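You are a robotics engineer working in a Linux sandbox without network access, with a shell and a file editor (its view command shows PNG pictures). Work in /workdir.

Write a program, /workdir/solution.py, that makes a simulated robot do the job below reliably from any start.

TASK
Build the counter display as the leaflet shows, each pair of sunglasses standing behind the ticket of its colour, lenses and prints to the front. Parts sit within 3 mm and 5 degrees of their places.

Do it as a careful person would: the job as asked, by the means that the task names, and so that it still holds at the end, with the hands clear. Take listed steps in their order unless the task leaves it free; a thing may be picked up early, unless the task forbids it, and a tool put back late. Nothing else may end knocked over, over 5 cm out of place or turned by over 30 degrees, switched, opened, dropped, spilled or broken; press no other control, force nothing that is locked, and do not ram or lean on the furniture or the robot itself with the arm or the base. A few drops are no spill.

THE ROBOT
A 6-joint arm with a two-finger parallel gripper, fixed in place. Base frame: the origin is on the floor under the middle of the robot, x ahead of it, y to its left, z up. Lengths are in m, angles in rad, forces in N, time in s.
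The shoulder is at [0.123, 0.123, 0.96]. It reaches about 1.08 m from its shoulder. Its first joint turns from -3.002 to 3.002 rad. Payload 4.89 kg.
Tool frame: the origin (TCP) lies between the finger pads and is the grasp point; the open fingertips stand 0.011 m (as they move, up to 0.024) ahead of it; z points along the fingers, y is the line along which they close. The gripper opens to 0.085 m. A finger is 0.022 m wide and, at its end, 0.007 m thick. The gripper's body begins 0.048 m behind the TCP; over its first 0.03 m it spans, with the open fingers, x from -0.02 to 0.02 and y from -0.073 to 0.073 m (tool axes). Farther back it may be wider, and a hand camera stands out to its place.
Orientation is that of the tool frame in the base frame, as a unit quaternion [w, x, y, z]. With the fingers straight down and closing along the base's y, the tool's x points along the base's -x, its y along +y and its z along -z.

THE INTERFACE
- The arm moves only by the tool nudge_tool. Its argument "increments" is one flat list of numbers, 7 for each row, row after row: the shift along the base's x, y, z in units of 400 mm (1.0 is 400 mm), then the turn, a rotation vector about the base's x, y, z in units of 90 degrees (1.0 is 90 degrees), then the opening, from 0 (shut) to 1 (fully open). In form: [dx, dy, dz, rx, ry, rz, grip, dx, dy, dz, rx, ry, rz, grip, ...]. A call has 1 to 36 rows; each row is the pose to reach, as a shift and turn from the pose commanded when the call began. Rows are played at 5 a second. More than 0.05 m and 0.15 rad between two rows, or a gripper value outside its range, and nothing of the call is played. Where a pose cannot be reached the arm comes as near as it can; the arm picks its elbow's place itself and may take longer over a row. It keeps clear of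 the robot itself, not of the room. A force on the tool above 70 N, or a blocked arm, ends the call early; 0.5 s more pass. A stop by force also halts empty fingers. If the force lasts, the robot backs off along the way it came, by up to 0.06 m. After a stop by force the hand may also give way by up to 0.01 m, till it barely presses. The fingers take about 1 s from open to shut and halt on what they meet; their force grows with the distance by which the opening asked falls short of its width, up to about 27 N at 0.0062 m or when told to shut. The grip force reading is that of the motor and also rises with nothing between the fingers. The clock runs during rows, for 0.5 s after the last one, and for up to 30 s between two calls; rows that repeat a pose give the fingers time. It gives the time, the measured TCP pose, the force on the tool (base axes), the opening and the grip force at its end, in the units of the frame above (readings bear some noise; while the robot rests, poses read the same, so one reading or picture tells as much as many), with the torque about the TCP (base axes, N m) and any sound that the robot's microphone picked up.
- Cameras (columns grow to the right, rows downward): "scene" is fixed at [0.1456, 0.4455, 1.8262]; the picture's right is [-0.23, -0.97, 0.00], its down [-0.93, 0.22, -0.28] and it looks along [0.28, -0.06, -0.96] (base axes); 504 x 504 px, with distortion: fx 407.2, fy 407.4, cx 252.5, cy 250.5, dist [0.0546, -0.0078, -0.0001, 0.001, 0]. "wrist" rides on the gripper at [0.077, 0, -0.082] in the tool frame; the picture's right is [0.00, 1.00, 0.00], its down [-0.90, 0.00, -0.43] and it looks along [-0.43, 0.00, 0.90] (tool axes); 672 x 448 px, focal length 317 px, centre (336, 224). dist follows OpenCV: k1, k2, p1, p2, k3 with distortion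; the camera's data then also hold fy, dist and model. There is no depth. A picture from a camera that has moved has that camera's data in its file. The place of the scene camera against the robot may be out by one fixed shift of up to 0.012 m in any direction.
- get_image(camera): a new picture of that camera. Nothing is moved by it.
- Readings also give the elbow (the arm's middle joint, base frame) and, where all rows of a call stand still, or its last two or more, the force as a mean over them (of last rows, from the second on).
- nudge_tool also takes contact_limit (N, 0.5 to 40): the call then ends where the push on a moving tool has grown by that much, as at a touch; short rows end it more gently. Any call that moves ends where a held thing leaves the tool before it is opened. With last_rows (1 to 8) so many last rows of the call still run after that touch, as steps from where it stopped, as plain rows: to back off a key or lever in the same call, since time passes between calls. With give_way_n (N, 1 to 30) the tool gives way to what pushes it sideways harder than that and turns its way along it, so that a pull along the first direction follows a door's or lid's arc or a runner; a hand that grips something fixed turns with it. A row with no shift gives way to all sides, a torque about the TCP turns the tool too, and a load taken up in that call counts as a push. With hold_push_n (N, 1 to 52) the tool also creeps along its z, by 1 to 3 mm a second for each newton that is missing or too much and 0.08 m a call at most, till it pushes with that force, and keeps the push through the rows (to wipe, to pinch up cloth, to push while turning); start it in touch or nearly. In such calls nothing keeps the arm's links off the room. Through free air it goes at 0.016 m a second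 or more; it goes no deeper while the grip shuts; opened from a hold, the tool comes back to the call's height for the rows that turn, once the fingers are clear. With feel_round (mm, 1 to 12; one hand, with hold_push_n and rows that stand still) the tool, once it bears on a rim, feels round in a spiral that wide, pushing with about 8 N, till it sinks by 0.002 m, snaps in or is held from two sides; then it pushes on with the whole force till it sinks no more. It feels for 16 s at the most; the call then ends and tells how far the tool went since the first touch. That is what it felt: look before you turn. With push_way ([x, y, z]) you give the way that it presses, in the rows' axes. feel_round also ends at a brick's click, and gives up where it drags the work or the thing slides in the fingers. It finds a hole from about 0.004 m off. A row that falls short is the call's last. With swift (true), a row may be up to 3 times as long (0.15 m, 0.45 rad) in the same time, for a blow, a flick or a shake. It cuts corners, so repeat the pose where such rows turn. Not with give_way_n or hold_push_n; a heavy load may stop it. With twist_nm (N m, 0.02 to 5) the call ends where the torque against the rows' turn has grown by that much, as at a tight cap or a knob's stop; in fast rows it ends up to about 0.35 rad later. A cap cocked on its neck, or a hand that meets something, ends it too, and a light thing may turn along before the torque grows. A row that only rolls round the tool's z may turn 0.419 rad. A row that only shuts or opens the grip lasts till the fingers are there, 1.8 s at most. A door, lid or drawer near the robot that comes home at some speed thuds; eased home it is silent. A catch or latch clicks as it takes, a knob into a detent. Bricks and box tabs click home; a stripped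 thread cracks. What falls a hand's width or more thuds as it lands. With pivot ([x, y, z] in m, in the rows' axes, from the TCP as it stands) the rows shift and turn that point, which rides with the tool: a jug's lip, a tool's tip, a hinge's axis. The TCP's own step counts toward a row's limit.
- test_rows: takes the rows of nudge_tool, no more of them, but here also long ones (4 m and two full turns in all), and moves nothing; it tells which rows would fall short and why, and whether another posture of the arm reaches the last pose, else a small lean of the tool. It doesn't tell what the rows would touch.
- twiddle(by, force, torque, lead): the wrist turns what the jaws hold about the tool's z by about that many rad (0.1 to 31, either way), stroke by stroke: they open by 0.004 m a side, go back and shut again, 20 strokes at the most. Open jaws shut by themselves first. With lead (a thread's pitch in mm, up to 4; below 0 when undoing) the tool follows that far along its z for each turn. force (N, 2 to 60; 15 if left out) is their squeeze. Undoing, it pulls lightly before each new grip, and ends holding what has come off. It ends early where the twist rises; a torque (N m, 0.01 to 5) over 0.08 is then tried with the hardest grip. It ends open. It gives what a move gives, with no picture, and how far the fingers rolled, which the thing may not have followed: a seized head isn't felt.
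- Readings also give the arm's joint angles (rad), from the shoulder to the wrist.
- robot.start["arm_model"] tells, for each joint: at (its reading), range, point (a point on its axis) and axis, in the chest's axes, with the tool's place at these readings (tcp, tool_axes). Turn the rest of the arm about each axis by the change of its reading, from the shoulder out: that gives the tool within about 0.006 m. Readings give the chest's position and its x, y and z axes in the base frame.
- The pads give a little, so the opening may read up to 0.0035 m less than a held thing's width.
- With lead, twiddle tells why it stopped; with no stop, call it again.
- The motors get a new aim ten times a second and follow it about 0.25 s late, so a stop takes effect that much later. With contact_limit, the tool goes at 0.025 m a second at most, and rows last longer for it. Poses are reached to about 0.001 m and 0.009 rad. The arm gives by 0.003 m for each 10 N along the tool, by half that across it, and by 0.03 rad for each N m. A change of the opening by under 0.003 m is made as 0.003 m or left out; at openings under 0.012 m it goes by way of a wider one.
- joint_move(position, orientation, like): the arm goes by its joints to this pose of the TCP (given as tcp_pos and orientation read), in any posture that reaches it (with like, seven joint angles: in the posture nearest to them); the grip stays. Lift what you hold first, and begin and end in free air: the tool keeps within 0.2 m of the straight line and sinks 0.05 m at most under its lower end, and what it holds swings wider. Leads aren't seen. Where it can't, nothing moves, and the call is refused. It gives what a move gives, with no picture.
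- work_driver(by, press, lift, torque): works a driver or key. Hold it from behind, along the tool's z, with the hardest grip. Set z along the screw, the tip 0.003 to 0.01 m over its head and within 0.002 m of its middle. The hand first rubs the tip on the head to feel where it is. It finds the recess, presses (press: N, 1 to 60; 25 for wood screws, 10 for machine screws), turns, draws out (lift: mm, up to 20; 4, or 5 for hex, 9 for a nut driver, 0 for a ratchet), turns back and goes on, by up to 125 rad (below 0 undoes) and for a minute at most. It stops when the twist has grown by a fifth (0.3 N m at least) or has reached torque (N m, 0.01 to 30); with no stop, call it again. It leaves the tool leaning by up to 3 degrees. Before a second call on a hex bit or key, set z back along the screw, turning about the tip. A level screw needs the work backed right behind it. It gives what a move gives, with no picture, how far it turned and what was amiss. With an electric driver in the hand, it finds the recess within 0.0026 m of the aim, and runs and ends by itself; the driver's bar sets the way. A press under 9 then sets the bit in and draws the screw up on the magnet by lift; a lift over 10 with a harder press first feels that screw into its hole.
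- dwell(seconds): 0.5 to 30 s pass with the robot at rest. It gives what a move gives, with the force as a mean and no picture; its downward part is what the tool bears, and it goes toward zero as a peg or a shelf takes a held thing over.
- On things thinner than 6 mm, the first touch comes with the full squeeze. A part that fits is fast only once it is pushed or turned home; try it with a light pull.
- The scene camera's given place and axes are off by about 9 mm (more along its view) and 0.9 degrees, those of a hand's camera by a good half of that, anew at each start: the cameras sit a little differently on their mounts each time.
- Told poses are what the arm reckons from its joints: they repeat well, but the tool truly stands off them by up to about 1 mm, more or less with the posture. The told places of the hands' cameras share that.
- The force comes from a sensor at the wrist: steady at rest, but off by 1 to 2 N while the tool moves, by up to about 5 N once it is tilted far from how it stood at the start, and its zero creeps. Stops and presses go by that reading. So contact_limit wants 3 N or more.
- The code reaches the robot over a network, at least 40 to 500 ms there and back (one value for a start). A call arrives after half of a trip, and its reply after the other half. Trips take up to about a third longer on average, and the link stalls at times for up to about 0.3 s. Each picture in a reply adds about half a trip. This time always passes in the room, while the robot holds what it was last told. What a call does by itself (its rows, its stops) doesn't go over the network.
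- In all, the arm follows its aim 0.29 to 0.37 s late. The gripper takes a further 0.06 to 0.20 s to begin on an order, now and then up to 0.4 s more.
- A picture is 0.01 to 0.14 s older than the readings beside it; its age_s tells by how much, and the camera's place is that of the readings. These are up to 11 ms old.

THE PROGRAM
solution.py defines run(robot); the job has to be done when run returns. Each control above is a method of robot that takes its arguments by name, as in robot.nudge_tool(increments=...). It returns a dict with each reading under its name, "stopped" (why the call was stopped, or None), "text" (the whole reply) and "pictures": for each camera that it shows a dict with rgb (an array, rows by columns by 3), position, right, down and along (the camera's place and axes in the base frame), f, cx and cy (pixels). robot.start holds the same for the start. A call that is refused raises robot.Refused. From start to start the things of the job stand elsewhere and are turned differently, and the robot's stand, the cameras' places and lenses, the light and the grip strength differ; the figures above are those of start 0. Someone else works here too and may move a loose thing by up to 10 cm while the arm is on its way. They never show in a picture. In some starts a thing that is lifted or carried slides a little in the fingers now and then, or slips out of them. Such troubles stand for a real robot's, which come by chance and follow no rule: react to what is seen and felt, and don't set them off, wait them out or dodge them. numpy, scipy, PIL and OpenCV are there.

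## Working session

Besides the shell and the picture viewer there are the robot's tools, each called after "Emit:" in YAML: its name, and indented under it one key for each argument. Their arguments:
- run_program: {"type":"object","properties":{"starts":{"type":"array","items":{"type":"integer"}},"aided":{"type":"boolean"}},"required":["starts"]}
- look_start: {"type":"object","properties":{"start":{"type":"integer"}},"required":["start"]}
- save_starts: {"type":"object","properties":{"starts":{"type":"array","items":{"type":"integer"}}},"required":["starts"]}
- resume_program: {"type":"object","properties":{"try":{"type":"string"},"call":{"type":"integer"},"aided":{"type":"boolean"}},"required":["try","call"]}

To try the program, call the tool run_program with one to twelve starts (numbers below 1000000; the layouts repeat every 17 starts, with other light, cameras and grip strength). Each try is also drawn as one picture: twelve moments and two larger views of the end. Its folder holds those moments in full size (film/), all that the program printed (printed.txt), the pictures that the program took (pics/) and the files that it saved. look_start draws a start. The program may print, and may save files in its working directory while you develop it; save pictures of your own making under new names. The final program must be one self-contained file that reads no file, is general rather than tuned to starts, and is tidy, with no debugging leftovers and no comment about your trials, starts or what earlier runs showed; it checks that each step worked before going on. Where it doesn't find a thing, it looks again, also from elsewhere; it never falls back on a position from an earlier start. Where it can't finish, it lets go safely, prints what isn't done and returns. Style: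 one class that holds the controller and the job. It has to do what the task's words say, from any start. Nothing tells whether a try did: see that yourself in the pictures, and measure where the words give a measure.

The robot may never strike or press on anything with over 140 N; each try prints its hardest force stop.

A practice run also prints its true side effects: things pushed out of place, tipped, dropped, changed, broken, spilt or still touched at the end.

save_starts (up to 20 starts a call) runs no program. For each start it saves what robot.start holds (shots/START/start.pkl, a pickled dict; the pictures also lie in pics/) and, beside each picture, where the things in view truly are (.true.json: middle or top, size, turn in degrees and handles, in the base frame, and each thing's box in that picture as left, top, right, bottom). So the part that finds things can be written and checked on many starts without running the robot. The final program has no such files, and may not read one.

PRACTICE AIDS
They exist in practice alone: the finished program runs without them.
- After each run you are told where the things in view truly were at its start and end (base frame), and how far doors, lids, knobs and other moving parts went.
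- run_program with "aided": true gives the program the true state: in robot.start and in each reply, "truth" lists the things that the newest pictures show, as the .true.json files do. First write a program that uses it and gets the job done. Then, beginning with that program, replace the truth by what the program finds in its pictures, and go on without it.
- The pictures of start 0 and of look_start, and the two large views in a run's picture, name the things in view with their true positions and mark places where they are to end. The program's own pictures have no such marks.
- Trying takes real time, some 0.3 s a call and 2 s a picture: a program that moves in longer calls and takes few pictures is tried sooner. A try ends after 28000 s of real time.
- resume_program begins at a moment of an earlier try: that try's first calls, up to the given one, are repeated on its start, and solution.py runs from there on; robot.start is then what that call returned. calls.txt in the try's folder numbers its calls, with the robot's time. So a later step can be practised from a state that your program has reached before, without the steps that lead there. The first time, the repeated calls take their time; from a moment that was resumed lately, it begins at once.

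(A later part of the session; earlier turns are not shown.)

```bash
cd /workdir && awk '/===== sunglasses pink/{f=1} f' runs/061_start158/dbg.txt | grep -v "travel\|upright\|post\|ticket" | sed -E 's/\) \(0.*$/)/' | cut -c1-130 | head -50
```

```text
#598 ===== sunglasses pink [-85.0 15.7 108.0]
#600 grasp 15.8 [-31.4 -2.40 51.7] 24.0 43.6
#602 pregrasp 0.80 636 [-0.31 -0.75 0.09] [0.00 -0.00 -0.11]
#605 gripped 22.0 21.6 [0.60 -1.10 0.70] [0.40 -0.38 0.03]
#606 anchor 0.70 560 [-0.86 -0.09 0.02] 0.01
#608 held sunglasses  (0.33 0.75 [0.22 0.02 -0.37] 0.14)
#608 NOTE inward 83.3 [0.00 41.7 45.0]
#611 held sunglasses  (0.31 0.77 [0.20 0.00 -0.23] -0.09)
#613 held sunglasses  (0.30 0.77 [0.04 -0.03 -0.01] 0.03)
#613 base 0.73 56 [-0.09 -1.48 0.16] 0.04
#613 carrier cradle 0.94 316 [0.31 -0.70 0.17] [-0.11 -0.30 -0.06]
#615 align [0.22 0.22 -0.22]
#616 insert (0 0) 2.38 [0.20 -0.80 -0.40] [-0.13 0.18 2.44]
#622 base 0.67 153 [0.25 0.14 0.29] 0.21
#622 placed cradle 861 (0.71 0.64 [0.03 0.01 0.70] [0.00 -0.43 0.06])
#622 placed sunglasses 1111 (0.74 0.44 [2.12 0.55 0.54] [0.05 0.41 -0.54])
#622 ===== sunglasses green [85.0 15.7 108.0]
#624 grasp 10.5 [31.3 -0.29 51.5] 24.0 47.4
#626 pregrasp 0.84 596 [-0.01 0.40 -0.30] [0.00 -0.00 0.10]
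#629 gripped 25.1 25.4 [-0.80 0.20 1.70] [-0.54 -0.28 0.34]
#630 anchor 0.74 530 [-0.32 0.73 -0.01] 0.02
#632 held sunglasses  (0.40 0.74 [-0.29 -0.05 -0.15] 0.10) 
#634 held sunglasses  (0.36 0.71 [-0.59 -0.01 -0.00] 0.00) 
#636 held sunglasses  (0.35 0.70 [-0.03 -0.04 0.02] -0.01) 
#636 base 0.75 64 [-0.11 -0.82 -0.22] 0.00
#636 carrier cradle 0.90 250 [-0.58 -0.26 0.04] [0.06 -0.01 -0.02]
#638 align [-0.75 0.16 0.65]
#639 align [0.45 -0.04 -0.65]
#640 align [-0.65 0.26 0.35]
#641 align [0.25 0.06 0.15]
#642 insert (0 0) 1.55 [-1.10 0.10 1.00] [0.53 0.06 1.55]
#648 base 0.86 182 [0.11 -1.07 -0.11] -0.06
#648 placed cradle 878 (0.86 0.66 [-0.22 0.79 0.72] [0.60 -0.17 0.03])
#648 placed sunglasses 1078 (0.83 0.51 [1.06 0.97 0.01] [-1.06 0.15 0.32])
#654 base 0.90 482 [-0.14 0.67 0.17] -0.05
#654 placed header 907 (0.90 0.68 [-0.03 0.88 0.13] [0.30 -0.15 -0.00])
#654 placed cradle 1473 (0.87 0.72 [-0.16 0.43 0.30] [0.50 -0.08 -0.14])
#654 placed cradle 1660 (0.84 0.71 [0.38 0.79 0.66] [0.70 -0.14 -0.06])
#654 placed cradle 1692 (0.82 0.66 [0.53 0.88 0.41] [0.50 -0.25 -0.27])
#654 placed cradle 1475 (0.83 0.70 [0.10 0.30 0.77] [0.82 -0.18 0.11])
#654 placed sunglasses 1732 (0.69 0.50 [0.04 1.00 -0.02] [-0.56 0.05 -1.50])
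#654 placed sunglasses 1724 (0.76 0.47 [-0.16 -0.05 -0.16] [-0.77 0.19 -0.21])
#654 placed sunglasses 1453 (0.60 0.44 [1.90 0.91 0.50] [-0.25 0.18 -0.19])
#654 placed sunglasses 1167 (0.66 0.44 [0.85 1.12 0.16] [-1.21 0.17 -0.11])
```

```bash
cd /workdir && wc -l part1.py part2.py part3.py && cat mk.sh fin.py && cat wrapper.py
```

```text
   430 part1.py
   542 part2.py
  1159 part3.py
  2131 total
cat /workdir/part1.py /workdir/part2.py /workdir/part3.py > /workdir/main.py
# main.py without the practice code -> final.py
import re,subprocess
subprocess.run(['sh','mk.sh'])
s=open('main.py').read()
def sub(a,b):
    global s
    assert s.count(a)==1,(a,s.count(a));s=s.replace(a,b)
sub('from dbg import DBG\n','')
sub('        self.force = np.array(reading["ft_force"])\n','')
sub('shape("sunglasses"','shape("pair of sunglasses"')
sub(', about=None, log=True):',', about=None):')
sub('(), pads, False)','(), pads)')
sub('''            if not self.seats:
                self.take_stock()
                DBG.state(self)
            if not self.seats[0].part:
                self.bring_base_within_reach()
''','''            self.take_stock()
            self.bring_base_within_reach()
''')
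s=''.join(l for l in s.splitlines(True) if not re.match(r'\s*(DBG[(.]|log and DBG|show = lambda|if .*: DBG\()',l))
assert 'DBG' not in s
open('final.py','w').write(s)
compile(s,'final.py','exec')
print(len(s.splitlines()),'lines; longest',max(map(len,s.splitlines())))
import sys,os; sys.path.insert(0,'/workdir')
import main,dbg,stage
from main import *
from rec import Rec
def run(robot):
    robot=Rec(robot); dbg.DBG.start(robot)
    job=eval(open('/workdir/resume.txt').read()) if os.path.exists('/workdir/resume.txt') else {}
    if isinstance(job,list):
        here=np.array(robot.start['tcp_pos'])*1000
        job=min(job,key=lambda j:np.linalg.norm(dbg.load('/workdir/runs/'+j['state']+'.pkl')['tool'][:3,3]-here))
    if 'state' in job:
        c=main.DisplayBuilder.__new__(main.DisplayBuilder)
        vars(c).update(dbg.load('/workdir/runs/'+job['state']+'.pkl'));c.robot=robot
        for t in c.things: vars(t).setdefault('origin',t.T)
        vars(c.arm).setdefault('rest',[0.9,-0.095,0.0,2.03,1.93,1.571,0.9]);vars(c.arm).setdefault('fold',np.array([-2.62,3.094]))
        for s in c.seats: vars(s).update(tries=0,trouble=None if s.part else 'not reached')
        vars(c).setdefault('midway',[])
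        if not hasattr(c.bench,'edge'):
            top=raised(c.bench.T,c.table-c.bench.T[2,3]);c.bench.T=top;c.bench.edge=top@pose(0,c.bench.low[1]-20+job['edge'][0],0,job['edge'][1]*DEG);c.fixtures[0]=solids(c.bench.edge,EDGE.boxes)
        if len(c.fixtures)==2:
            (A,a),leaf=c.fixtures;c.fixtures=[(A[:1],a[:1]),(A[1:],a[1:]),leaf]
        c.take_reading(robot.dwell(seconds=0.5))
    else: c=main.DisplayBuilder(robot)
    if 'drop' in job: stage.install(c,robot,job['drop'],job.get('seed',0)+int(abs(c.arm.root[2]*1000+c.tool[0,3]*100))%1000)
    if 'do' in job: exec(job['do'])
    if 'seats' in job:
        if not c.seats: c.take_stock();DBG.state(c)
        for i in job['seats']:
            seat=c.seats[i]
            for _ in range(8):
                if seat.part: break
                try: c.fill(seat)
                except Setback as s:
                    DBG('SETBACK',s)
                    if c.held: c.put_away()
        DBG.state(c)
    else: c.build()
```

```bash
cd /workdir && cat part1.py
```

```text
"""Builds the sunglasses counter display that the leaflet shows.

All lengths are in mm and all poses are 4 x 4 matrices in the robot's base frame.
A part's own frame has x to the right, y to the back and z up from its underside.

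The hand camera is calibrated on the display's base. Each part is found by its colour and then
fitted by its edges. A grasp is chosen that is free and within reach both where the part lies and
where it goes. Over its seat, part and seat are measured in one picture; the part is then lowered
by feel, let go and looked at again.
"""
import contextlib
import itertools
from types import SimpleNamespace

import cv2
import numpy as np
from scipy.optimize import least_squares, linear_sum_assignment, minimize
from scipy.spatial.transform import Rotation
from dbg import DBG

DEG = np.pi / 180


class Record(SimpleNamespace):
    """Named fields, compared by identity."""
    __eq__, __ne__, __hash__ = object.__eq__, object.__ne__, object.__hash__


class Setback(Exception):
    """A step did not work."""


# ---------------------------------------------------------------- poses

def pose(x=0.0, y=0.0, z=0.0, yaw=0.0):
    c, s = np.cos(yaw), np.sin(yaw)
    return np.array([[c, -s, 0, x], [s, c, 0, y], [0, 0, 1, z], [0, 0, 0, 1.0]])


def twist(v):
    """The pose of a shift v[:3] and a rotation vector v[3:]; also for rows of them."""
    v = np.asarray(v, float)
    T = np.zeros(v.shape[:-1] + (4, 4))
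    T[..., :3, :3] = Rotation.from_rotvec(v[..., 3:6]).as_matrix()
    T[..., :3, 3] = v[..., :3]
    T[..., 3, 3] = 1
    return T


def turn(axis, angle):
    return twist(np.r_[0, 0, 0, np.eye(3)["xyz".index(axis)] * angle])


def inv(T):
    return np.linalg.inv(T)


def apply(T, P):
    return np.asarray(P, float) @ T[:3, :3].T + T[:3, 3]


def yaw_of(T):
    return np.arctan2(T[1, 0], T[0, 0])


def rotvec(T):
    return Rotation.from_matrix(T[..., :3, :3]).as_rotvec()


def shifted(T, d):
    U = T.copy()
    U[:3, 3] += d
    return U


def raised(T, dz):
    return shifted(T, (0, 0, dz))


def apart(A, B):
    return np.linalg.norm(A[..., :3, 3] - B[..., :3, 3], axis=-1)


def angle(A, B):
    return np.linalg.norm(rotvec(A @ inv(B)), axis=-1)


def angle_about(axis, a, b):
    return np.arctan2((np.cross(a, b) * axis).sum(-1), (a * b).sum(-1))


DOWN = np.diag([-1.0, 1, -1, 1])
MOUNT = pose(77, 0, -81.7, 90 * DEG) @ turn("x", -25.5 * DEG)
ON_SIDE, ON_FACE = turn("y", 90 * DEG), turn("x", 90 * DEG)
TABLE_GUESS = 740.0


# ---------------------------------------------------------------- shapes

def block(w, d, z0, z1, x=0.0, y=0.0):
    return [[x - w / 2, y - d / 2, z0], [x + w / 2, y + d / 2, z1]]


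def rim(w, d, z, x=0.0, y=0.0):
    c = [(x + a * w / 2, y + b * d / 2, z) for a, b in ((-1, -1), (1, -1), (1, 1), (-1, 1))]
    return [(c[i], c[(i + 1) % 4]) for i in range(4)]


def corners(w, d, z0, z1):
    return [((a * w / 2, b * d / 2, z0), (a * w / 2, b * d / 2, z1)) for a in (-1, 1) for b in (-1, 1)]


def cuboid(w, d, h):
    return rim(w, d, 0) + rim(w, d, h) + corners(w, d, 0, h)


def shape(name, lines, boxes, step, **more):
    """Points, directions and radii along a thing's edges and round bars, the boxes that it fills, and how it is handled.

    A line that is listed more than once counts that much more in a fit.
    screens: the boxes that hide its own edges.
    tone, bar, level: its material, and its outline (length, width, free margin) from above at that height.
    turns: in how many ways it fits its seat. sided: its outline tells front from back.
    lettering: half width, bottom and top of the print on its front.
    play: how it may shift and lean in a rack, as the spans and steps of a search and the spreads of a fit.
    grips: (yaw of the jaws, x, y, z of the pads' middle, how far the fingertips pass that point, cost).
    falls: the turns by which it may lie after a fall.
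    """
    points, directions = [], []
    for line in lines:
        a, b = (np.r_[end, 0.0][:4] for end in line)
        length = np.linalg.norm((b - a)[:3])
        n = max(1, round(length / step))
        inset = 0 if a[3] else min(1.2 / length, 0.2)
        points.append(a + (b - a) * (inset + (1 - 2 * inset) * (np.arange(n)[:, None] + 0.5) / n))
        directions.append(np.tile((b - a)[:3] / length, (n, 1)))
    points, boxes = np.vstack(points), np.array(boxes, float)
    usual = dict(tone=None, turns=1, sided=False, lettering=None, screens=boxes, falls=())
    return Record(**dict(usual, **more), name=name, boxes=boxes, size=boxes[:, 1].max(0) - boxes[:, 0].min(0),
                  P=points[:, :3], R=points[:, 3], D=np.vstack(directions))


def outline(form, eye):
    """Points and directions along a shape's edges; those of its round bars depend on the eye's place."""
    if not form.R.any():
        return form.P, form.D
    rays = form.P - eye
    across = np.cross(form.D, rays)
    across *= (form.R / np.linalg.norm(across, axis=1))[:, None]
    P = np.vstack([rays + across, rays - across])
    passing = (rays ** 2).sum(1) - (P @ rays.T) ** 2 / (P ** 2).sum(1)[:, None]
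    free = (passing > np.maximum(form.R - 0.4, 0) ** 2 - 1e-3).all(1)
    return P[free] + eye, np.vstack([form.D, form.D])[free]


def peg_play(height):
    return (1, 1, 0, 9 / height, 9 / height, 0), (1, 1, 1, 1.3 / height, 1.3 / height, 1), (0.6, 0.6, 0.4, 0.01, 0.01, 0.02)


def post(name, height):
    top = rim(16, 16, height) + rim(10, 10, height + 8.6) + rim(7.2, 7.2, height + 10)
    lines = cuboid(16, 16, height) + top + corners(10, 10, height, height + 8.6)
    return shape(name, lines, [block(16, 16, 0, height), block(10, 10, height, height + 8.6)], 1.5,
                 tone="metal", bar=(15, 15, 8), level=height + 4, turns=4, play=peg_play(height), falls=[ON_SIDE],
                 grips=[(yaw, 0, 0, height - down, 9, cost) for yaw in (0, 90) for down, cost in ((11, 0), (6, 0.6))])


def upright():
    half = [(-9, -6), (9, -6), (9, -3.3), (3.5, -3.3), (3.5, 3.3), (9, 3.3)]
    top = [(s * x, s * y, 166) for s in (1, -1) for x, y in half]
    lines = list(zip(top, top[1:] + top[:1])) * 2 + rim(20, 14, 164.9) + rim(20, 14, 0) * 2 + corners(20, 14, 0, 164.9)
    boxes = [block(20, 3.4, 0, 166, 0, s * 5.3) for s in (-1, 1)] + [block(8, 14, 0, 166)]
    return shape("upright", lines, boxes, 2.0, screens=np.array([block(20, 14, 0, 164.9), block(18, 12, 0, 166)]),
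                 tone="metal", bar=(20, 14, 8), level=166, turns=2, play=peg_play(166),
                 falls=[ON_SIDE, ON_SIDE @ turn("z", 90 * DEG)], grips=[(yaw, 0, 0, 146, 12, yaw / 90) for yaw in (0, 90)])


def sunglasses():
    lens = [(7.8, 34, 3.2), (13.2, 42, 3.1), (23.5, 44.4, 3.1), (46.3, 44.6, 3.1), (57, 42, 3), (60.4, 32.6, 3.1), (59.4, 20, 2.9),
            (55.6, 8.5, 2.3), (47, 3, 2.1), (35, 2, 2), (24.5, 3, 2.1), (15.6, 10, 2.4), (11, 20, 2.4), (7.8, 34, 3.2)]
    brow = [(12, 37.2, 3.3), (22, 40.5, 3.3), (35, 41.2, 3.3), (48, 40.3, 3.3), (57, 37.3, 3.3)]
    bridge = [(0, 33, 2.1), (8, 31.3, 2.1)]
    temples = [[(-64, 1.8, 33.5), (25, 10.1, 33.5), (43.6, 10.7, 26.5), (57.7, 11.2, 16), (69.7, 11.3, 5.5)],
               [(64, 1.8, 33.5), (-25, 3, 33.5), (-45, 2.6, 27.5), (-57.3, 2.4, 16), (-69.8, 2, 5.5)]]
    chains = [[(s * x, -10.2, z, r) for x, z, r in chain] for s in (-1, 1) for chain in (lens, brow, bridge)]
    chains += [[(*point, 1.8) for point in temple] for temple in temples]
    ends = [(w, d, h, s * x, y, z) for s in (-1, 1)
            for w, d, h, x, y, z in ((7.8, 11.7, 10, 66.2, -7, 29.9), (5, 4.5, 5, 66.5, 1.1, 33.5))]
    lines = [line for chain in chains for line in zip(chain, chain[1:])]
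    lines += [np.add(line, end[3:]) for end in ends for line in cuboid(*end[:3])]
    screens = [block(w, d, z, z + h, x, y) for w, d, h, x, y, z in ends] + [block(38, 1, 9, 38, s * 35, -10.2) for s in (-1, 1)]
    return shape("sunglasses", lines, [block(144, 26, 0, 40), block(126, 6, 0, 47, 0, -10)], 2.0, screens=np.array(screens),
                 sided=True, bar=(140, 20, 12), level=32,
                 falls=[ON_FACE, inv(ON_FACE) @ turn("z", -5 * DEG), turn("x", -150 * DEG)],
                 grips=[(1.5 * (x <= 0), x, 0.04 * x - 1.25, 35, past, cost + 6 * (x == 0))
                        for x in (-24, 24, 0) for past, cost in ((9, 0), (6, 0.6))])


HOLES = [(x, y, w, d) for s in (-1, 1)
         for x, y, w, d in ((85 * s, -56, 16.6, 16.6), (85 * s, 16, 16.6, 16.6), (75 * s, 74, 20.6, 14.6))]
BASE = shape("base", rim(350, 190, 22) + [e for x, y, w, d in HOLES for e in rim(w, d, 20.8, x, y) * 2],
             [block(350, 190, 0, 20.6)], 3.0, sided=True, tone="wood", bar=(350, 190, 25), level=22)
SLOT = rim(38.6, 5.6, 22, 0, -19.5)
CRADLE = shape("cradle", cuboid(162, 51, 22) + rim(162, 51, 12) + rim(156, 33, 20.6, 0, 6) + SLOT * 3
               + (SLOT * 2 + rim(162, 51, 22))[1::2] * 2 + rim(12, 12, 0, 0, 6) * 4,
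               [block(162, 51, 0, 20.6)], 2.0, sided=True, tone="white", bar=(162, 51, 8), level=21,
               falls=[ON_FACE @ ON_FACE, ON_FACE, inv(ON_FACE), ON_SIDE, inv(ON_SIDE)],
               grips=[(0, x, 0, z, 8, abs(x) / 8 + (z - 12) / 7) for x in (0, -12, 12, -25, 25, -40, 40) for z in (12, 16)])
HEADER = shape("header", cuboid(196, 26, 36) + (rim(22, 16, 0, -75) + rim(22, 16, 0, 75)) * 3, [block(196, 26, 0, 36)], 2.0,
               tone="wood", bar=(196, 28, 12), level=30, falls=[ON_FACE, ON_FACE @ ON_FACE, ON_SIDE], lettering=(75, 8, 28),
               grips=[(0, 0, 0, z, past, cost) for z, past, cost in ((20, 11, 0), (26, 11, 0.6), (30, 6, 4))])
MIRROR = shape("mirror", cuboid(140, 3, 138) + rim(140, 3, 138)[1::2] * 5 + rim(140, 3, 0)[1::2] * 3,
               [block(140, 3, 0, 138)], 2.0, turns=2, falls=[ON_FACE],
               play=((0, 0, 0, 0.07, 0, 0.012), (1, 1, 1, 0.007, 1, 0.012), (0, 0.5, 0.5, 0.02, 0.001, 0.01)),
               grips=[(0, 0, 0, z, 11, (118 - z) / 50) for z in (118, 98, 87, 80)])
TICKET = shape("ticket", cuboid(36, 3, 24) + (rim(36, 3, 24)[1::2] + rim(36, 3, 0)[1::2]) * 2,
               [block(36, 3, 0, 24)], 1.0, bar=(36, 6, 8), level=20, falls=[ON_FACE, ON_SIDE], lettering=(13, 2, 23),
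               play=((2, 0, 0, 0.33, 0, 0.03), (1, 1, 1, 0.03, 1, 0.03), (0.6, 0.15, 0.2, 0.03, 0.005, 0.015)),
               grips=[(0, 0, 0, 19, 7, 0), (0, 0, 0, 19, 4, 0.6)])
TALL_POST, SHORT_POST, UPRIGHT, GLASSES = post("tall post", 86), post("short post", 36), upright(), sunglasses()
POST_RACK = shape("post rack", cuboid(300, 50, 20), [block(300, 50, 0, 20)], 3.0, tone="slate", bar=(300, 50, 15), level=18)
TICKET_RACK = shape("ticket rack", cuboid(240, 32, 12), [block(240, 32, 0, 12)], 3.0, tone="slate", bar=(240, 32, 12), level=11)
STAND = shape("mirror stand", cuboid(160, 56, 24) + rim(144, 7, 24), [block(160, 56, 0, 24)], 3.0,
              screens=np.array([block(160, 56, 0, 24), block(140, 3, 0, 144)]), tone="slate", bar=(160, 54, 12), level=20)
RACKS = {POST_RACK: [(pose(x, 0, 6, np.pi / 2), (UPRIGHT, TALL_POST)) for x in range(-125, 126, 50)],
         TICKET_RACK: [(pose(x, 0, 5), (TICKET,)) for x in (-90, -30, 30, 90)], STAND: [(pose(z=6), (MIRROR,))]}
REST = pose(0, -20, 22)
SHEET = pose(z=45) @ turn("x", 60 * DEG)
PLAN = shape("plan", apply(SHEET, rim(126, 68.4, 0)), [block(126, 1, -2, -1)], 2.0, tone="wood", bar=(126, 70, 12), level=45)
EDGE = shape("table's edge", [((-200, 0, 0), (200, 0, 0))], [block(2000, 900, -50, -6, 0, 450)], 3.0)
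PLAN_SCALE = 126 / 350
LEAFLET = np.array([block(440, 316, -60, 0, -98, 102)])

# The ranges of tints(), less those of the table, that each material takes.
TONES = {"white": ((-0.16, 0.07), (0.08, 0.36), (-0.22, 9)), "metal": ((-0.2, 0.03), (0.09, 0.36), (-0.5, 9)),
         "slate": ((-0.3, -0.06), (0.13, 0.42), (-1.1, -0.08)), "wood": ((0.13, 0.8), (-0.45, 0.15), (-1.7, 0.1)),
         "pink": ((0.18, 9), (0.17, 9), (-9, 9)), "yellow": ((0.04, 0.42), (-9, -0.33), (-9, 9)),
         "blue": ((-9, -0.07), (0.42, 9), (-9, 9)), "green": ((-9, -0.18), (-0.9, 0.1), (-9, 9))}
COLOURS = ("pink", "yellow", "blue", "green")

# Where a part is tried, beside its measured seat; the seat is measured anew before each round.
AIMS = [[(0, 0)], [(0, 0), (1.2, 0), (-1.2, 0), (0, 1.2), (0, -1.2)], [(0, 0), (2.4, 0), (-2.4, 0), (0, 2.4), (0, -2.4)],
        [(1.5, 1.5), (-1.5, -1.5), (1.5, -1.5), (-1.5, 1.5), (3.6, 0), (-3.6, 0)]]
MIRROR_AIMS = [[(x, 0)] for x in (0, 0, 2, -2, 0, 3.5, -3.5)]


def fingertip(gap):
    """How far the fingertips stand ahead of the tool's origin."""
    return np.sqrt(57.5 ** 2 - (gap / 2 - 5.5) ** 2) - 33


def hand_boxes(gap):
    """The boxes that the hand fills: six for the fingers, eight for their links, then palm and camera."""
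    h, t = gap / 2, fingertip(gap)
    swing = 0.58 - np.arcsin((h - 5.5) / 57.5)
    joint, knuckle = np.array([h + 25.5, t - 51]), np.array([30.6, -83.5]) + 31.7 * np.array([np.cos(swing), np.sin(swing)])
    parts = [(h, h + 7.5, 11, t - 38, t), (h + 3, h + 14, 8, t - 38, t - 12), (h + 1, h + 24, 14, t - 50, t - 33)]
    for s in (0, 1 / 3, 2 / 3, 1):
        y, z = joint + s * (knuckle - joint)
        parts.append((min(h + 1, h + 1 + s * (5 - h)), y + 6.5, 20, z - 9, z + 7))
    return np.array([block(2 * w, b - a, z0, z1, 0, s * (a + b) / 2) for a, b, w, z0, z1 in parts for s in (-1, 1)]
                    + [block(40, 40, -76, -48), block(80, 80, -200, -76), block(60, 64, -125, -70, 70)])


def hidden(eye, P, boxes, margin):
    """Which of the points lie behind a box, seen from the eye."""
    d = P - eye
    d = np.where(abs(d) < 1e-9, 1e-9, d)[:, None]
    a, b = (boxes[:, 0] - margin - eye) / d, (boxes[:, 1] + margin - eye) / d
    near, far = np.minimum(a, b).max(2), np.maximum(a, b).min(2)
    return ((near < far) & (near < 1) & (far > 0)).any(1)


def solids(T, boxes):
    """The middle poses and half sizes of boxes given in the frames T."""
    frames = np.tile(np.eye(4), (len(boxes), 1, 1))
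    frames[:, :3, 3] = boxes.mean(1)
    return T[..., None, :, :] @ frames, (boxes[:, 1] - boxes[:, 0]) / 2


def obstacles(things, fixtures=()):
    """The boxes of things and fixtures, all in one list."""
    return [np.concatenate(part) for part in zip(*(solids(t.T, t.form.boxes) for t in things), *fixtures)]


def gaps(A, a, B, b):
    """The least distance, or a little less, from each of the boxes (A, a) to any of the boxes (B, b)."""
    A, a = A[..., None, :3, :].astype(np.float32), a[..., None, :].astype(np.float32)
    B, b = B[:, :3].astype(np.float32), b.astype(np.float32)
    R = abs(A[..., :3].swapaxes(-1, -2) @ B[..., :3])
    d = (B[..., 3] - A[..., 3])[..., None]
    own = abs((d * A[..., :3]).sum(-2)) - a - (R * b[:, None]).sum(-1)
    other = abs((d * B[..., :3]).sum(-2)) - b - (R * a[..., None]).sum(-2)
    return np.maximum(own, other).max(-1).min(-1)


def thing_at(form, T, colour=None, on=None, **more):
    """A thing of the job.

    on, slot, sunk: the rack or base that carries it, its pose on that, and how deep it sits.
    home: the same for the rack that it came from. origin: where it was last picked up.
    astray: it has to be searched for. failed: the grasps that did not work on it.
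    """
    usual = dict(slot=None, sunk=0.0, home=None, origin=T, astray=False, failed=[])
    return Record(**dict(usual, **more), form=form, T=T, colour=colour, on=on)


def extent(form, T):
    """The lowest and the highest corner of the upright box round a shape at T."""
    P, R = apply(T, form.P), form.R[:, None]
    return np.array([(P - R).min(0), (P + R).max(0)])


def middle(form, T):
    """The level frame at the middle of a shape, with its x along the longest side that shows from above."""
    along = T[:2, np.argmax(form.size * np.linalg.norm(T[:2, :3], axis=0) * (1.1, 1, 0.9))]
    return pose(*apply(T, (0, 0, form.size[2] / 2)), np.arctan2(along[1], along[0]))


def resting(form, R):
    """The pose in which a shape, turned by R, rests on the origin."""
    low, high = extent(form, R)
    return shifted(R, -np.r_[(low + high)[:2] / 2, low[2]])


def stands(T):
    return T[2, 2] > np.cos(25 * DEG)


def retreat(T, distance):
    """The tool's pose so far back from T: straight up, or along the fingers where one of them lies beneath the other."""
    return T @ pose(z=-distance) if abs(T[2, 1]) > 0.3 else raised(T, distance)


def overlap(form, T, other):
    return gaps(*solids(T, form.boxes), *solids(other.T, other.form.boxes)).min() < -5


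# ---------------------------------------------------------------- pictures

def sample(image, uv):
    flat = uv.reshape(-1, 2).astype(np.float32)
    n = len(flat)
    flat = np.vstack([flat, np.zeros((1024 - n % 1024, 2), np.float32)]).reshape(-1, 1024, 2)
    out = cv2.remap(image, flat, None, cv2.INTER_LINEAR, borderMode=cv2.BORDER_REPLICATE)
    return out.reshape(-1, *image.shape[2:])[:n].reshape(*uv.shape[:-1], *image.shape[2:])


def pixels(view, C):
    """Pixel places of points given in the camera's frame."""
    xy = C[..., :2] / np.maximum(C[..., 2:], 1e-3)
    if view.dist is not None:
        r2 = np.minimum((xy ** 2).sum(-1, keepdims=True), 2.0)
        xy = xy * (1 + view.dist[0] * r2 + view.dist[1] * r2 ** 2)
    return xy * view.f + view.centre


def in_picture(view, uv, border=4):
    h, w = view.rgb.shape[:2]
    return (uv[..., 0] > border) & (uv[..., 0] < w - 1 - border) & (uv[..., 1] > border) & (uv[..., 1] < h - 1 - border)


def tints(rgb):
    """Log ratios of red and of blue to green, and log brightness."""
    log = np.log(rgb + 6)
    return np.stack([log[..., 0] - log[..., 1], log[..., 2] - log[..., 1], log[..., 1]], -1)


def ramp(x, lo, hi):
    return np.clip((x - lo) / (hi - lo), 0, 1)


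def edge_offsets(view, uv, normal, reach):
    """How far along its normal the nearest strong edge lies from each point, and its strength."""
    s = np.arange(-reach - 1, reach + 1.01, 0.5)
    line = uv[:, None] + s[:, None] * normal[:, None]
    along = (normal[:, ::-1] * (1, -1))[:, None]
    profile = sum(sample(view.smooth, line + k * along) for k in (-1.2, 0, 1.2)) / 3
    g = np.linalg.norm(profile[:, 2:] - profile[:, :-2], axis=2) / (profile[:, 1:-1].mean((1, 2))[:, None] + 30)
    s, a, b, c = s[2:-2], g[:, :-2], g[:, 1:-1], g[:, 2:]
    peaks = (b >= a) & (b > c)
    k = np.argmax(peaks * np.sqrt(b) * np.exp(-0.5 * (s / (0.7 * reach)) ** 2), axis=1)
    a, b, c, peak = (m[np.arange(len(k)), k] for m in (a, b, c, peaks))
    return s[k] + 0.25 * (a - c) / np.minimum(a - 2 * b + c, -1e-9) * peak, b * peak


def slopes(view, blur):
    """The picture's structure tensor at that blur, relative to its brightness."""
    if blur not in view.slopes:
        image = cv2.GaussianBlur(np.float32(view.rgb), (0, 0), blur)
        gain = (max(blur, 1.0) / (image.mean(2, keepdims=True) + 30)).astype(np.float32)
        gx, gy = (cv2.Sobel(image, -1, dx, 1 - dx, ksize=1) * gain / 2 for dx in (1, 0))
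        view.slopes[blur] = np.stack([(gx * gx).sum(2), (gx * gy).sum(2), (gy * gy).sum(2)], -1)
    return view.slopes[blur]


def forget(views):
    """Frees the maps that were worked out from the views."""
    for view in views:
        view.slopes.clear()
        view.tones.clear()


def find_bars(evidence, cell, length, width, ring, count):
    """The places (column, row, yaw, score) where a bar of that size best fits a map."""
    half = int(np.hypot(length / 2 + ring, width / 2 + ring) / cell) + 2
    X, Y = np.meshgrid(*[np.arange(-half, half + 1) * cell] * 2)
    best, best_yaw = np.full(evidence.shape, -9, np.float32), np.zeros(evidence.shape)
    step = min(15 * DEG, 0.6 * width / length, 4 * cell / length)
    for yaw in np.arange(0, np.pi / (2 if length == width else 1), step):
        out = np.maximum(abs(X * np.cos(yaw) + Y * np.sin(yaw)) - length / 2,
                         abs(Y * np.cos(yaw) - X * np.sin(yaw)) - width / 2)
        inside = np.clip(0.5 - out / cell, 0, 1)
        around = np.clip(0.5 - (out - ring) / cell, 0, 1) - inside
        kernel = (inside / inside.sum() - around / around.sum()).astype(np.float32)
        score = cv2.filter2D(evidence, -1, kernel, borderType=cv2.BORDER_CONSTANT)
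        best_yaw[score > best] = yaw
        best = np.maximum(best, score)
    found = []
    rows, columns = np.indices(best.shape)
    for _ in range(count):
        row, column = np.unravel_index(np.argmax(best), best.shape)
        yaw = best_yaw[row, column]
        found.append((column, row, yaw, best[row, column]))
        dx, dy = (columns - column) * cell, (rows - row) * cell
        best[(abs(dx * np.cos(yaw) + dy * np.sin(yaw)) < 0.6 * length + 8)
             & (abs(dy * np.cos(yaw) - dx * np.sin(yaw)) < 0.6 * width + 8)] = -9
    return found
```

```bash
cd /workdir && cat part2.py | head -330
```

```text
class DisplayBuilder:
    """The arm's controller, its eyes and the job."""

    def __init__(self, robot):
        self.robot = robot
        self.eye = MOUNT.copy()
        self.table = TABLE_GUESS
        self.things, self.seats, self.midway = [], [], []
        self.fixtures = [solids(pose(z=self.table), np.array([block(3000, 3000, -50, 0)]))]
        self.base = self.held = self.grip = None
        self.opening = 85.0
        self.take_reading(robot.start)
        self.measure_arm(robot.start)

    # ------------------------------------------------------------ the arm

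    def take_reading(self, reading):
        self.reading = reading
        self.tool = np.eye(4)
        self.tool[:3, :3] = Rotation.from_quat(np.roll(reading["orientation"], -1)).as_matrix()
        self.tool[:3, 3] = np.array(reading["tcp_pos"]) * 1000
        self.gap = reading["finger_gap"] * 1000
        self.force = np.array(reading["ft_force"])

    def measure_arm(self, start):
        model = start["arm_model"]
        p = np.array(model["point"] + [model["tcp"]]) * 1000
        side = np.array(model["axis"][1])
        flat = p - np.outer(p @ side, side)
        self.arm = Record(root=p[0] + np.array(start["chest position"]) * 1000, offset=(p[6] - p[0]) @ side,
                          upper=np.linalg.norm(flat[3] - flat[1]), fore=np.linalg.norm(flat[4] - flat[3]),
                          wrist=np.linalg.norm(np.cross(p[7] - p[5], model["axis"][6])),
                          hand=(p[7] - p[5]) @ model["axis"][6], roll=model["range"][6][1] - 0.12,
                          fold=np.add(model["range"][4], (0.1, -0.1)) - np.pi / 2, rest=list(model["at"]))

    def bearing(self, T):
        return np.arctan2(T[..., 1, 3] - self.arm.root[1], T[..., 0, 3] - self.arm.root[0])

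    def posture(self, T):
        """Where the joints stand for tool poses T, the reach to spare, and the wrist's state.

        fold, roll: the angles of its first and last joints. bent: the sine of the middle one's, which must not vanish.
        """
        arm, z = self.arm, T[..., :3, 2]
        hub = T[..., :3, 3] - arm.hand * z - arm.root
        q = np.arctan2(hub[..., 1], hub[..., 0]) - np.arcsin(np.minimum(arm.offset / np.hypot(hub[..., 0], hub[..., 1]), 1))
        side = np.stack([-np.sin(q), np.cos(q), 0 * q], -1)
        link = np.cross(z, side)
        bent = np.linalg.norm(link, axis=-1)
        link /= bent[..., None]
        wrist = hub - arm.wrist * link - arm.offset * side
        span = np.linalg.norm(wrist, axis=-1, keepdims=True)
        ahead = np.minimum((span ** 2 + arm.upper ** 2 - arm.fore ** 2) / (2 * span), arm.upper)
        elbow = (wrist * ahead + np.cross(wrist, side) * np.sqrt(arm.upper ** 2 - ahead ** 2)) / span
        back, bend = -T[..., :3, 0], wrist + arm.offset * side
        joints = [hub, hub - 25 * z, bend, bend - 25 * link, wrist, wrist - 20 * side]
        joints += [wrist + s * (elbow - wrist) for s in (0.2, 0.4, 0.6)]
        return Record(joints=np.stack(joints, -2) + arm.root, spare=arm.upper + arm.fore - 5 - span[..., 0], bent=bent,
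                      fold=(angle_about(side, link, wrist - elbow) + 2) % (2 * np.pi) - 2, roll=angle_about(z, link, back))

    def reaches(self, T, margin=0.0):
        posture = self.posture(T)
        return ((posture.spare > margin) & (posture.bent > 0.42) & (abs(posture.roll) < self.arm.roll)
                & (posture.fold == np.clip(posture.fold, *self.arm.fold)))

    def within_reach(self, T):
        """The poses, each drawn in toward the robot as far as the arm needs."""
        T = np.array(T)
        for _ in range(6):
            inward = (self.arm.root - T[..., :3, 3]) * (1, 1, 0)
            inward /= np.linalg.norm(inward, axis=-1, keepdims=True)
            T[..., :3, 3] += inward * np.maximum(-self.posture(T).spare, 0)[..., None]
        return T

    def highest(self, T, extra):
        """The pose T, raised by as much of the extra height as the arm reaches."""
        poses = np.array([raised(T, more) for more in np.linspace(extra, 0, 10)])
        return poses[np.argmax(np.r_[self.reaches(poses[:-1], 2), True])]

    def between(self, A, B, step=15.0):
        """Poses from A to B, with the wrist rolling the way that its joint allows."""
        ends = np.array([A, B])
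        roll, bearing = self.posture(ends).roll * (apart(A, B) > 100 or angle(A, B) > 0.1), self.bearing(ends)
        level = [pose(yaw=-b) @ T @ turn("z", -r) for T, b, r in zip(ends, bearing, roll)]
        lean = rotvec(level[1] @ inv(level[0]))
        swing = np.linalg.norm(lean) + abs(roll[1] - roll[0] - bearing[1] + bearing[0])
        n = int(max(apart(A, B), 150 * swing) / step) + 1
        s = np.arange(1, n + 1)[:, None] / n
        spin = np.eye(6)[5]
        path = (twist(spin * (bearing[0] + s * (bearing[1] - bearing[0]))) @ twist(s * np.r_[0, 0, 0, lean]) @ level[0]
                @ twist(spin * (roll[0] + s * (roll[1] - roll[0]))))
        path[:, :3, 3] = A[:3, 3] + s * (B[:3, 3] - A[:3, 3])
        return path

    def paced(self, A, path, pace):
        """Rows from A along a path of close poses, so many mm each."""
        path = np.concatenate([[A], path])
        moves = np.c_[np.diff(path[:, :3, 3], axis=0), rotvec(path[1:] @ inv(path[:-1]))]
        cost = np.maximum(np.linalg.norm(moves[:, :3], axis=1), np.linalg.norm(moves[:, 3:], axis=1) / 0.003) / pace
        clock = np.r_[0, np.cumsum(cost + 1e-9)]
        rows = []
        for t in np.linspace(0, clock[-1], int(clock[-1]) + 2)[1:]:
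            i = min(np.searchsorted(clock, t), len(moves)) - 1
            part = moves[i] * (t - clock[i]) / (clock[i + 1] - clock[i])
            rows.append(twist(np.r_[0, 0, 0, part[3:]]) @ path[i])
            rows[-1][:3, 3] = path[i, :3, 3] + part[:3]
        return rows

    def play(self, poses, **options):
        """Plays the poses as rows; tells whether all of them ran."""
        origin = self.tool
        for first in range(0, len(poses), 36):
            chunk = np.array(poses[first:first + 36])
            rows = np.c_[(chunk[:, :3, 3] - origin[:3, 3]) / 400, rotvec(chunk @ inv(origin)) / (np.pi / 2),
                         np.full(len(chunk), np.clip(self.opening / 85, 0, 1))]
            try:
                self.take_reading(self.robot.nudge_tool(increments=rows.ravel().tolist(), **options))
            except self.robot.Refused as refusal:
                raise Setback(f"a move was refused: {refusal}")
            DBG.move(self, chunk[-1], options)
            if angle(self.tool, chunk[-1]) < 0.004:
                self.tool[:3, :3] = chunk[-1][:3, :3]
            if self.held and (self.gap < max(0.15 * self.held.width, 1) or "left the tool" in (self.reading["stopped"] or "")):
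                part, self.held = self.held, None
                behind = part.origin[:3, 3] - (self.tool @ self.grip)[:3, 3]
                part.T, part.astray = shifted(self.tool @ self.grip, behind * 70 / max(np.linalg.norm(behind), 140)), True
                raise Setback(f"the {part.form.name} left the fingers")
            if self.reading["stopped"] or "out of reach" in self.reading["text"]:
                return False
            origin = chunk[-1]
        return True

    def move(self, goal, pace=20.0, **options):
        """Goes straight to the goal."""
        rows = self.paced(self.tool, self.between(self.tool, goal), pace)
        return self.play(rows + rows[-1:] * 2, **options)

    def align(self, goal, **options):
        """Goes the last bit to the goal from one side, as the joints ignore the smallest steps; tells whether it met nothing."""
        beside = shifted(goal, pose(yaw=self.bearing(goal))[:3, :3] @ (-1, 3, 2))
        for _ in range(4):
            if not self.play(self.paced(self.tool, beside[None], 4.0) + [beside] + [goal] * 3, **options):
                return False
            DBG("align", self.tool[:3, 3] - goal[:3, 3])
            if np.linalg.norm(self.tool[:2, 3] - goal[:2, 3]) < 0.35:
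                break
        return True

    def set_opening(self, opening):
        self.opening = opening
        self.play([self.tool] * 3)

    def clearance(self, poses, gap, things, load=None):
        """How near the hand, the arm and a load come to the things and fixtures, at each of the poses."""
        B, b = obstacles(things, self.fixtures)
        own = np.tile(np.eye(4), (len(poses), 9, 1, 1))
        own[..., :3, 3] = self.posture(poses).joints
        bodies = [(*solids(poses, hand_boxes(gap)), 0), (own, np.zeros((9, 3)), 48)]
        if load is not None:
            bodies += [(*solids(pose(z=sag) @ poses @ self.grip, load.form.boxes), 0) for sag in (0, -12)]
        least = np.full(len(poses), 60.0)
        for A, a, radius in bodies:
            lo, hi = A[..., :3, 3].reshape(-1, 3).min(0), A[..., :3, 3].reshape(-1, 3).max(0)
            span = (abs(B[:, :3, :3]) @ b[..., None])[..., 0] + np.linalg.norm(a, axis=1).max() + radius + 30
            near = ((B[:, :3, 3] + span > lo) & (B[:, :3, 3] - span < hi)).all(1)
            if near.any():
                least = np.minimum(least, gaps(A, a, B[near], b[near]).min(-1) - radius)
        return least

    def sidestep(self, gap, things):
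        """Goes a little aside where something overhangs the hand or its load."""
        def room(step):
            aside = shifted(self.tool, step)
            way = [shifted(self.tool, s * step) for s in (0.25, 0.5, 0.75)] + [raised(aside, z) for z in range(0, 121, 15)]
            return min(self.clearance(self.within_reach(way), gap, things, self.held).min(), 3) - 0.02 * np.linalg.norm(step)

        if room(np.zeros(3)) < -4:
            step = max((pose(yaw=k * np.pi / 4)[:3, 0] * far for far in (0, 20, 40, 70) for k in range(8)), key=room)
            DBG("NOTE sidestep", step, room(np.zeros(3)), room(step))
            if room(step) > room(np.zeros(3)) + 4:
                self.move(self.within_reach(shifted(self.tool, step)), 8.0, contact_limit=8)

    def travel(self, goal, opening=None):
        """Goes to the goal on the lowest way that is free, and arrives with that opening."""
        if opening is not None and self.clearance(self.tool[None], opening, self.things)[0] > 10:
            self.opening = opening
        gap = self.gap if self.held else max(self.gap, self.opening)
        things = [t for t in self.things if t is not self.held]
        if apart(self.tool, goal) > 80:
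            self.sidestep(gap, things)
        start, goal, best = self.tool, self.within_reach(goal), None
        ends = np.array([start, goal])
        at_ends = self.clearance(ends, gap, things, self.held)
        for rise, pull in [(None, 0)] + sorted(itertools.product((0, 30, 70, 120, 180, 250), (0, 120, 240)), key=sum):
            stops = [start, goal]
            if rise is not None:
                tops = [raised(T, ends[:, 2, 3].max() + rise - T[2, 3]) for T in ends]
                drawn = [shifted(T, pose(yaw=self.bearing(T))[:3, 0] * -min(pull, max(self.radius(T) - 480, 0))) for T in tops]
                stops[1:1] = [tops[0], *drawn, tops[1]] if pull else tops
            legs = [self.within_reach(self.between(A, B)) for A, B in zip(stops, stops[1:]) if apart(A, B) + angle(A, B) > 0.01]
            legs = legs or [goal[None]]
            path = np.concatenate(legs)
            away = [np.linalg.norm(path[:, :2, 3] - T[:2, 3], axis=1) + 100 * angle(path, T) for T in ends]
            needed = np.minimum(18, np.minimum(*(c - 1.5 + 0.25 * d for c, d in zip(at_ends, away))))
            margin = (self.clearance(path, gap, things, self.held) - needed).min()
            if best is None or margin > best[0] + 2 or margin >= 0:
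                best = margin, legs
            if margin >= 0:
                break
        DBG("travel", rise, pull, best[0], at_ends)
        if best[0] < -12:
            raise Setback("no free way was found")
        rows = [start]
        for leg in best[1]:
            rows += self.paced(rows[-1], leg, 35.0 if self.held else 45.0) + [leg[-1]]
        if not self.play(rows[1:] + rows[-1:]) and apart(self.tool, goal) > 10:
            if "out of reach" in self.reading["text"]:
                self.untangle()
            raise Setback("the arm was stopped on its way")
        if opening not in (None, self.opening):
            self.set_opening(opening)

    def swing_aside(self, bearing):
        """Draws the arm in, high over the table, and swings it to that bearing, where it hides nothing from the scene camera."""
        for yaw in np.linspace(self.bearing(self.tool), bearing, 4):
            self.travel(pose(*self.arm.root[:2], self.table + 320, yaw) @ pose(450) @ DOWN)

    def untangle(self):
        """Rises into free air and goes by the joints to a posture like the first one."""
        self.move(raised(self.tool, max(self.table + 350 - self.tool[2, 3], 0)), 8.0, contact_limit=8)
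        goal = self.within_reach(pose(*self.tool[:3, 3], self.bearing(self.tool)) @ DOWN)
        position, orientation = (goal[:3, 3] / 1000).tolist(), np.roll(Rotation.from_matrix(goal[:3, :3]).as_quat(), 1).tolist()
        if goal[2, 3] > self.table + 300:
            with contextlib.suppress(self.robot.Refused):
                self.take_reading(self.robot.joint_move(position=position, orientation=orientation, like=self.arm.rest))

    def radius(self, T):
        return np.linalg.norm(T[..., :2, 3] - self.arm.root[:2], axis=-1)

    def viewpoint(self, target, distance, heading, pitch=0.0, roll=0.0):
        """The tool pose from which the hand camera shows the target beside the fingers."""
        T = pose(*target, heading) @ turn("x", roll) @ turn("y", -pitch) @ DOWN
        return T @ inv(self.eye @ turn("x", 6 * DEG) @ pose(z=distance))

    def look(self, target, distance, heading=None, pitch=5 * DEG, roll=0.0):
        """Takes a picture of the target from about there, or from as near to there as is free and within reach."""
        heading = self.bearing(pose(*target)) if heading is None else heading
        options = sorted(itertools.product((0, 40, 80, 130, 190), (0, 10, 20, 30)), key=lambda o: o[0] + 5 * o[1])
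        poses = np.array([self.viewpoint(target, distance + more, heading, pitch + lean * DEG, roll) for more, lean in options])
        drawn = self.within_reach(poses)
        room = self.clearance(drawn, 85, [t for t in self.things if t is not self.held], self.held)
        cost = np.arange(len(poses)) + 0.3 * apart(poses, drawn) + 5 * np.maximum(25 - room, 0)
        self.travel(drawn[np.argmin(cost)], None if self.held else 85.0)
        return self.picture()

    # ------------------------------------------------------------ the eyes

    def picture(self, camera="wrist"):
        return self.make_view(self.robot.get_image(camera=camera)["pictures"][camera], camera == "wrist")

    def make_view(self, picture, on_hand):
        told = np.eye(4)
        told[:3, :3] = Rotation.from_matrix(np.array([picture[k] for k in ("right", "down", "along")]).T).as_matrix()
        told[:3, 3] = np.array(picture["position"]) * 1000
        rgb = picture["rgb"]
        view = Record(rgb=rgb, smooth=cv2.GaussianBlur(np.float32(rgb), (0, 0), 0.6), f=picture["f"], dist=picture.get("dist"),
                      centre=np.array([picture["cx"], picture["cy"]]) - 0.5, slopes={}, tones={}, told=told, tool=None,
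                      hand=hand_boxes(self.gap + 2 * bool(self.held))[:14])
        if on_hand:
            self.tool[:3, :3] = (told @ inv(MOUNT))[:3, :3]
            view.tool = self.tool.copy()
            if self.held:
                self.held.T = self.tool @ self.grip
        DBG.view(self, view)
        return view

    def camera(self, view):
        return view.told if view.tool is None else view.tool @ self.eye

    def project(self, view, T, P):
        """The pixels of points in the frame T, and which of them the picture shows past the fingers."""
        C = apply(inv(self.camera(view)) @ T, P)
        uv = pixels(view, C)
        return uv, (C[..., 2] > 20) & in_picture(view, uv) & (sample(self.past_fingers(view), uv) > 0.9)

    def past_fingers(self, view):
        """A mask of the pixels that the fingers leave free."""
        if "free" not in view.tones:
            mask = view.tones["free"] = np.ones(view.rgb.shape[:2], np.float32)
            for lo, hi in view.hand[:10] + [[-1.5], [1.5]] if view.tool is not None else ():
                uv = pixels(view, apply(inv(self.eye), list(itertools.product(*zip(lo, hi)))))
                cv2.fillConvexPoly(mask, cv2.convexHull(np.clip(uv, -9999, 9999).astype(np.int32)), 0)
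        return view.tones["free"]

    def tone(self, view, name):
        """How much each pixel looks like that material."""
        if name not in view.tones:
            tint = tints(view.smooth) - self.cast
            bare = (abs(tint[::3, ::3, :2]).max(2) < 0.04) & (abs(tint[::3, ::3, 2]) < 0.5)
            tint[..., 2] -= np.median(tint[::3, ::3, 2][bare]) if bare.sum() > 500 else 0
            lo, hi = np.transpose(TONES[name]).astype(np.float32)
            soft = 0.04 + 0.4 * np.minimum(abs(lo), abs(hi))
            soft[2] = 0.19
            view.tones[name] = np.clip(np.minimum(tint - lo, hi - tint) / soft + 0.5, 0, 1).prod(2).astype(np.float32)
        return view.tones[name]

    def in_colour(self, view, colour):
        """The view with only that colour left in it."""
        if colour is None:
            return view
        image = np.repeat(self.tone(view, colour)[..., None] * 40 + 100, 3, axis=2)
        return Record(**dict(vars(view), rgb=image, smooth=image, slopes={}))

    def visible(self, view, form, T, others=()):
        """The edge points of a shape at T that a view shows, with their pixels and normals."""
        camera = self.camera(view)
        M = inv(camera) @ T
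        P, D = outline(form, inv(M)[:3, 3])
        C = apply(M, P)
        uv = pixels(view, C)
        along = pixels(view, apply(M, P + D)) - uv
        length = np.linalg.norm(along, axis=1)
        ok = (C[:, 2] > 20) & in_picture(view, uv) & (length * C[:, 2] / view.f > 0.15)
        screens = [(T, form.screens, -0.25), (view.tool, view.hand, 1.5)]
        for U, boxes, margin in screens + [(thing.T, thing.form.boxes, 0.5) for thing in others]:
            back = inv(U)
            ok[ok] = ~hidden(apply(back, camera[:3, 3]), apply(back @ T, P[ok]), boxes, margin)
        return Record(P=P[ok], uv=uv[ok], normal=along[ok, ::-1] * (-1, 1) / length[ok, None], length=length[ok])

    def search(self, form, T, views, spans, steps, others=(), about=None, probes=()):
```

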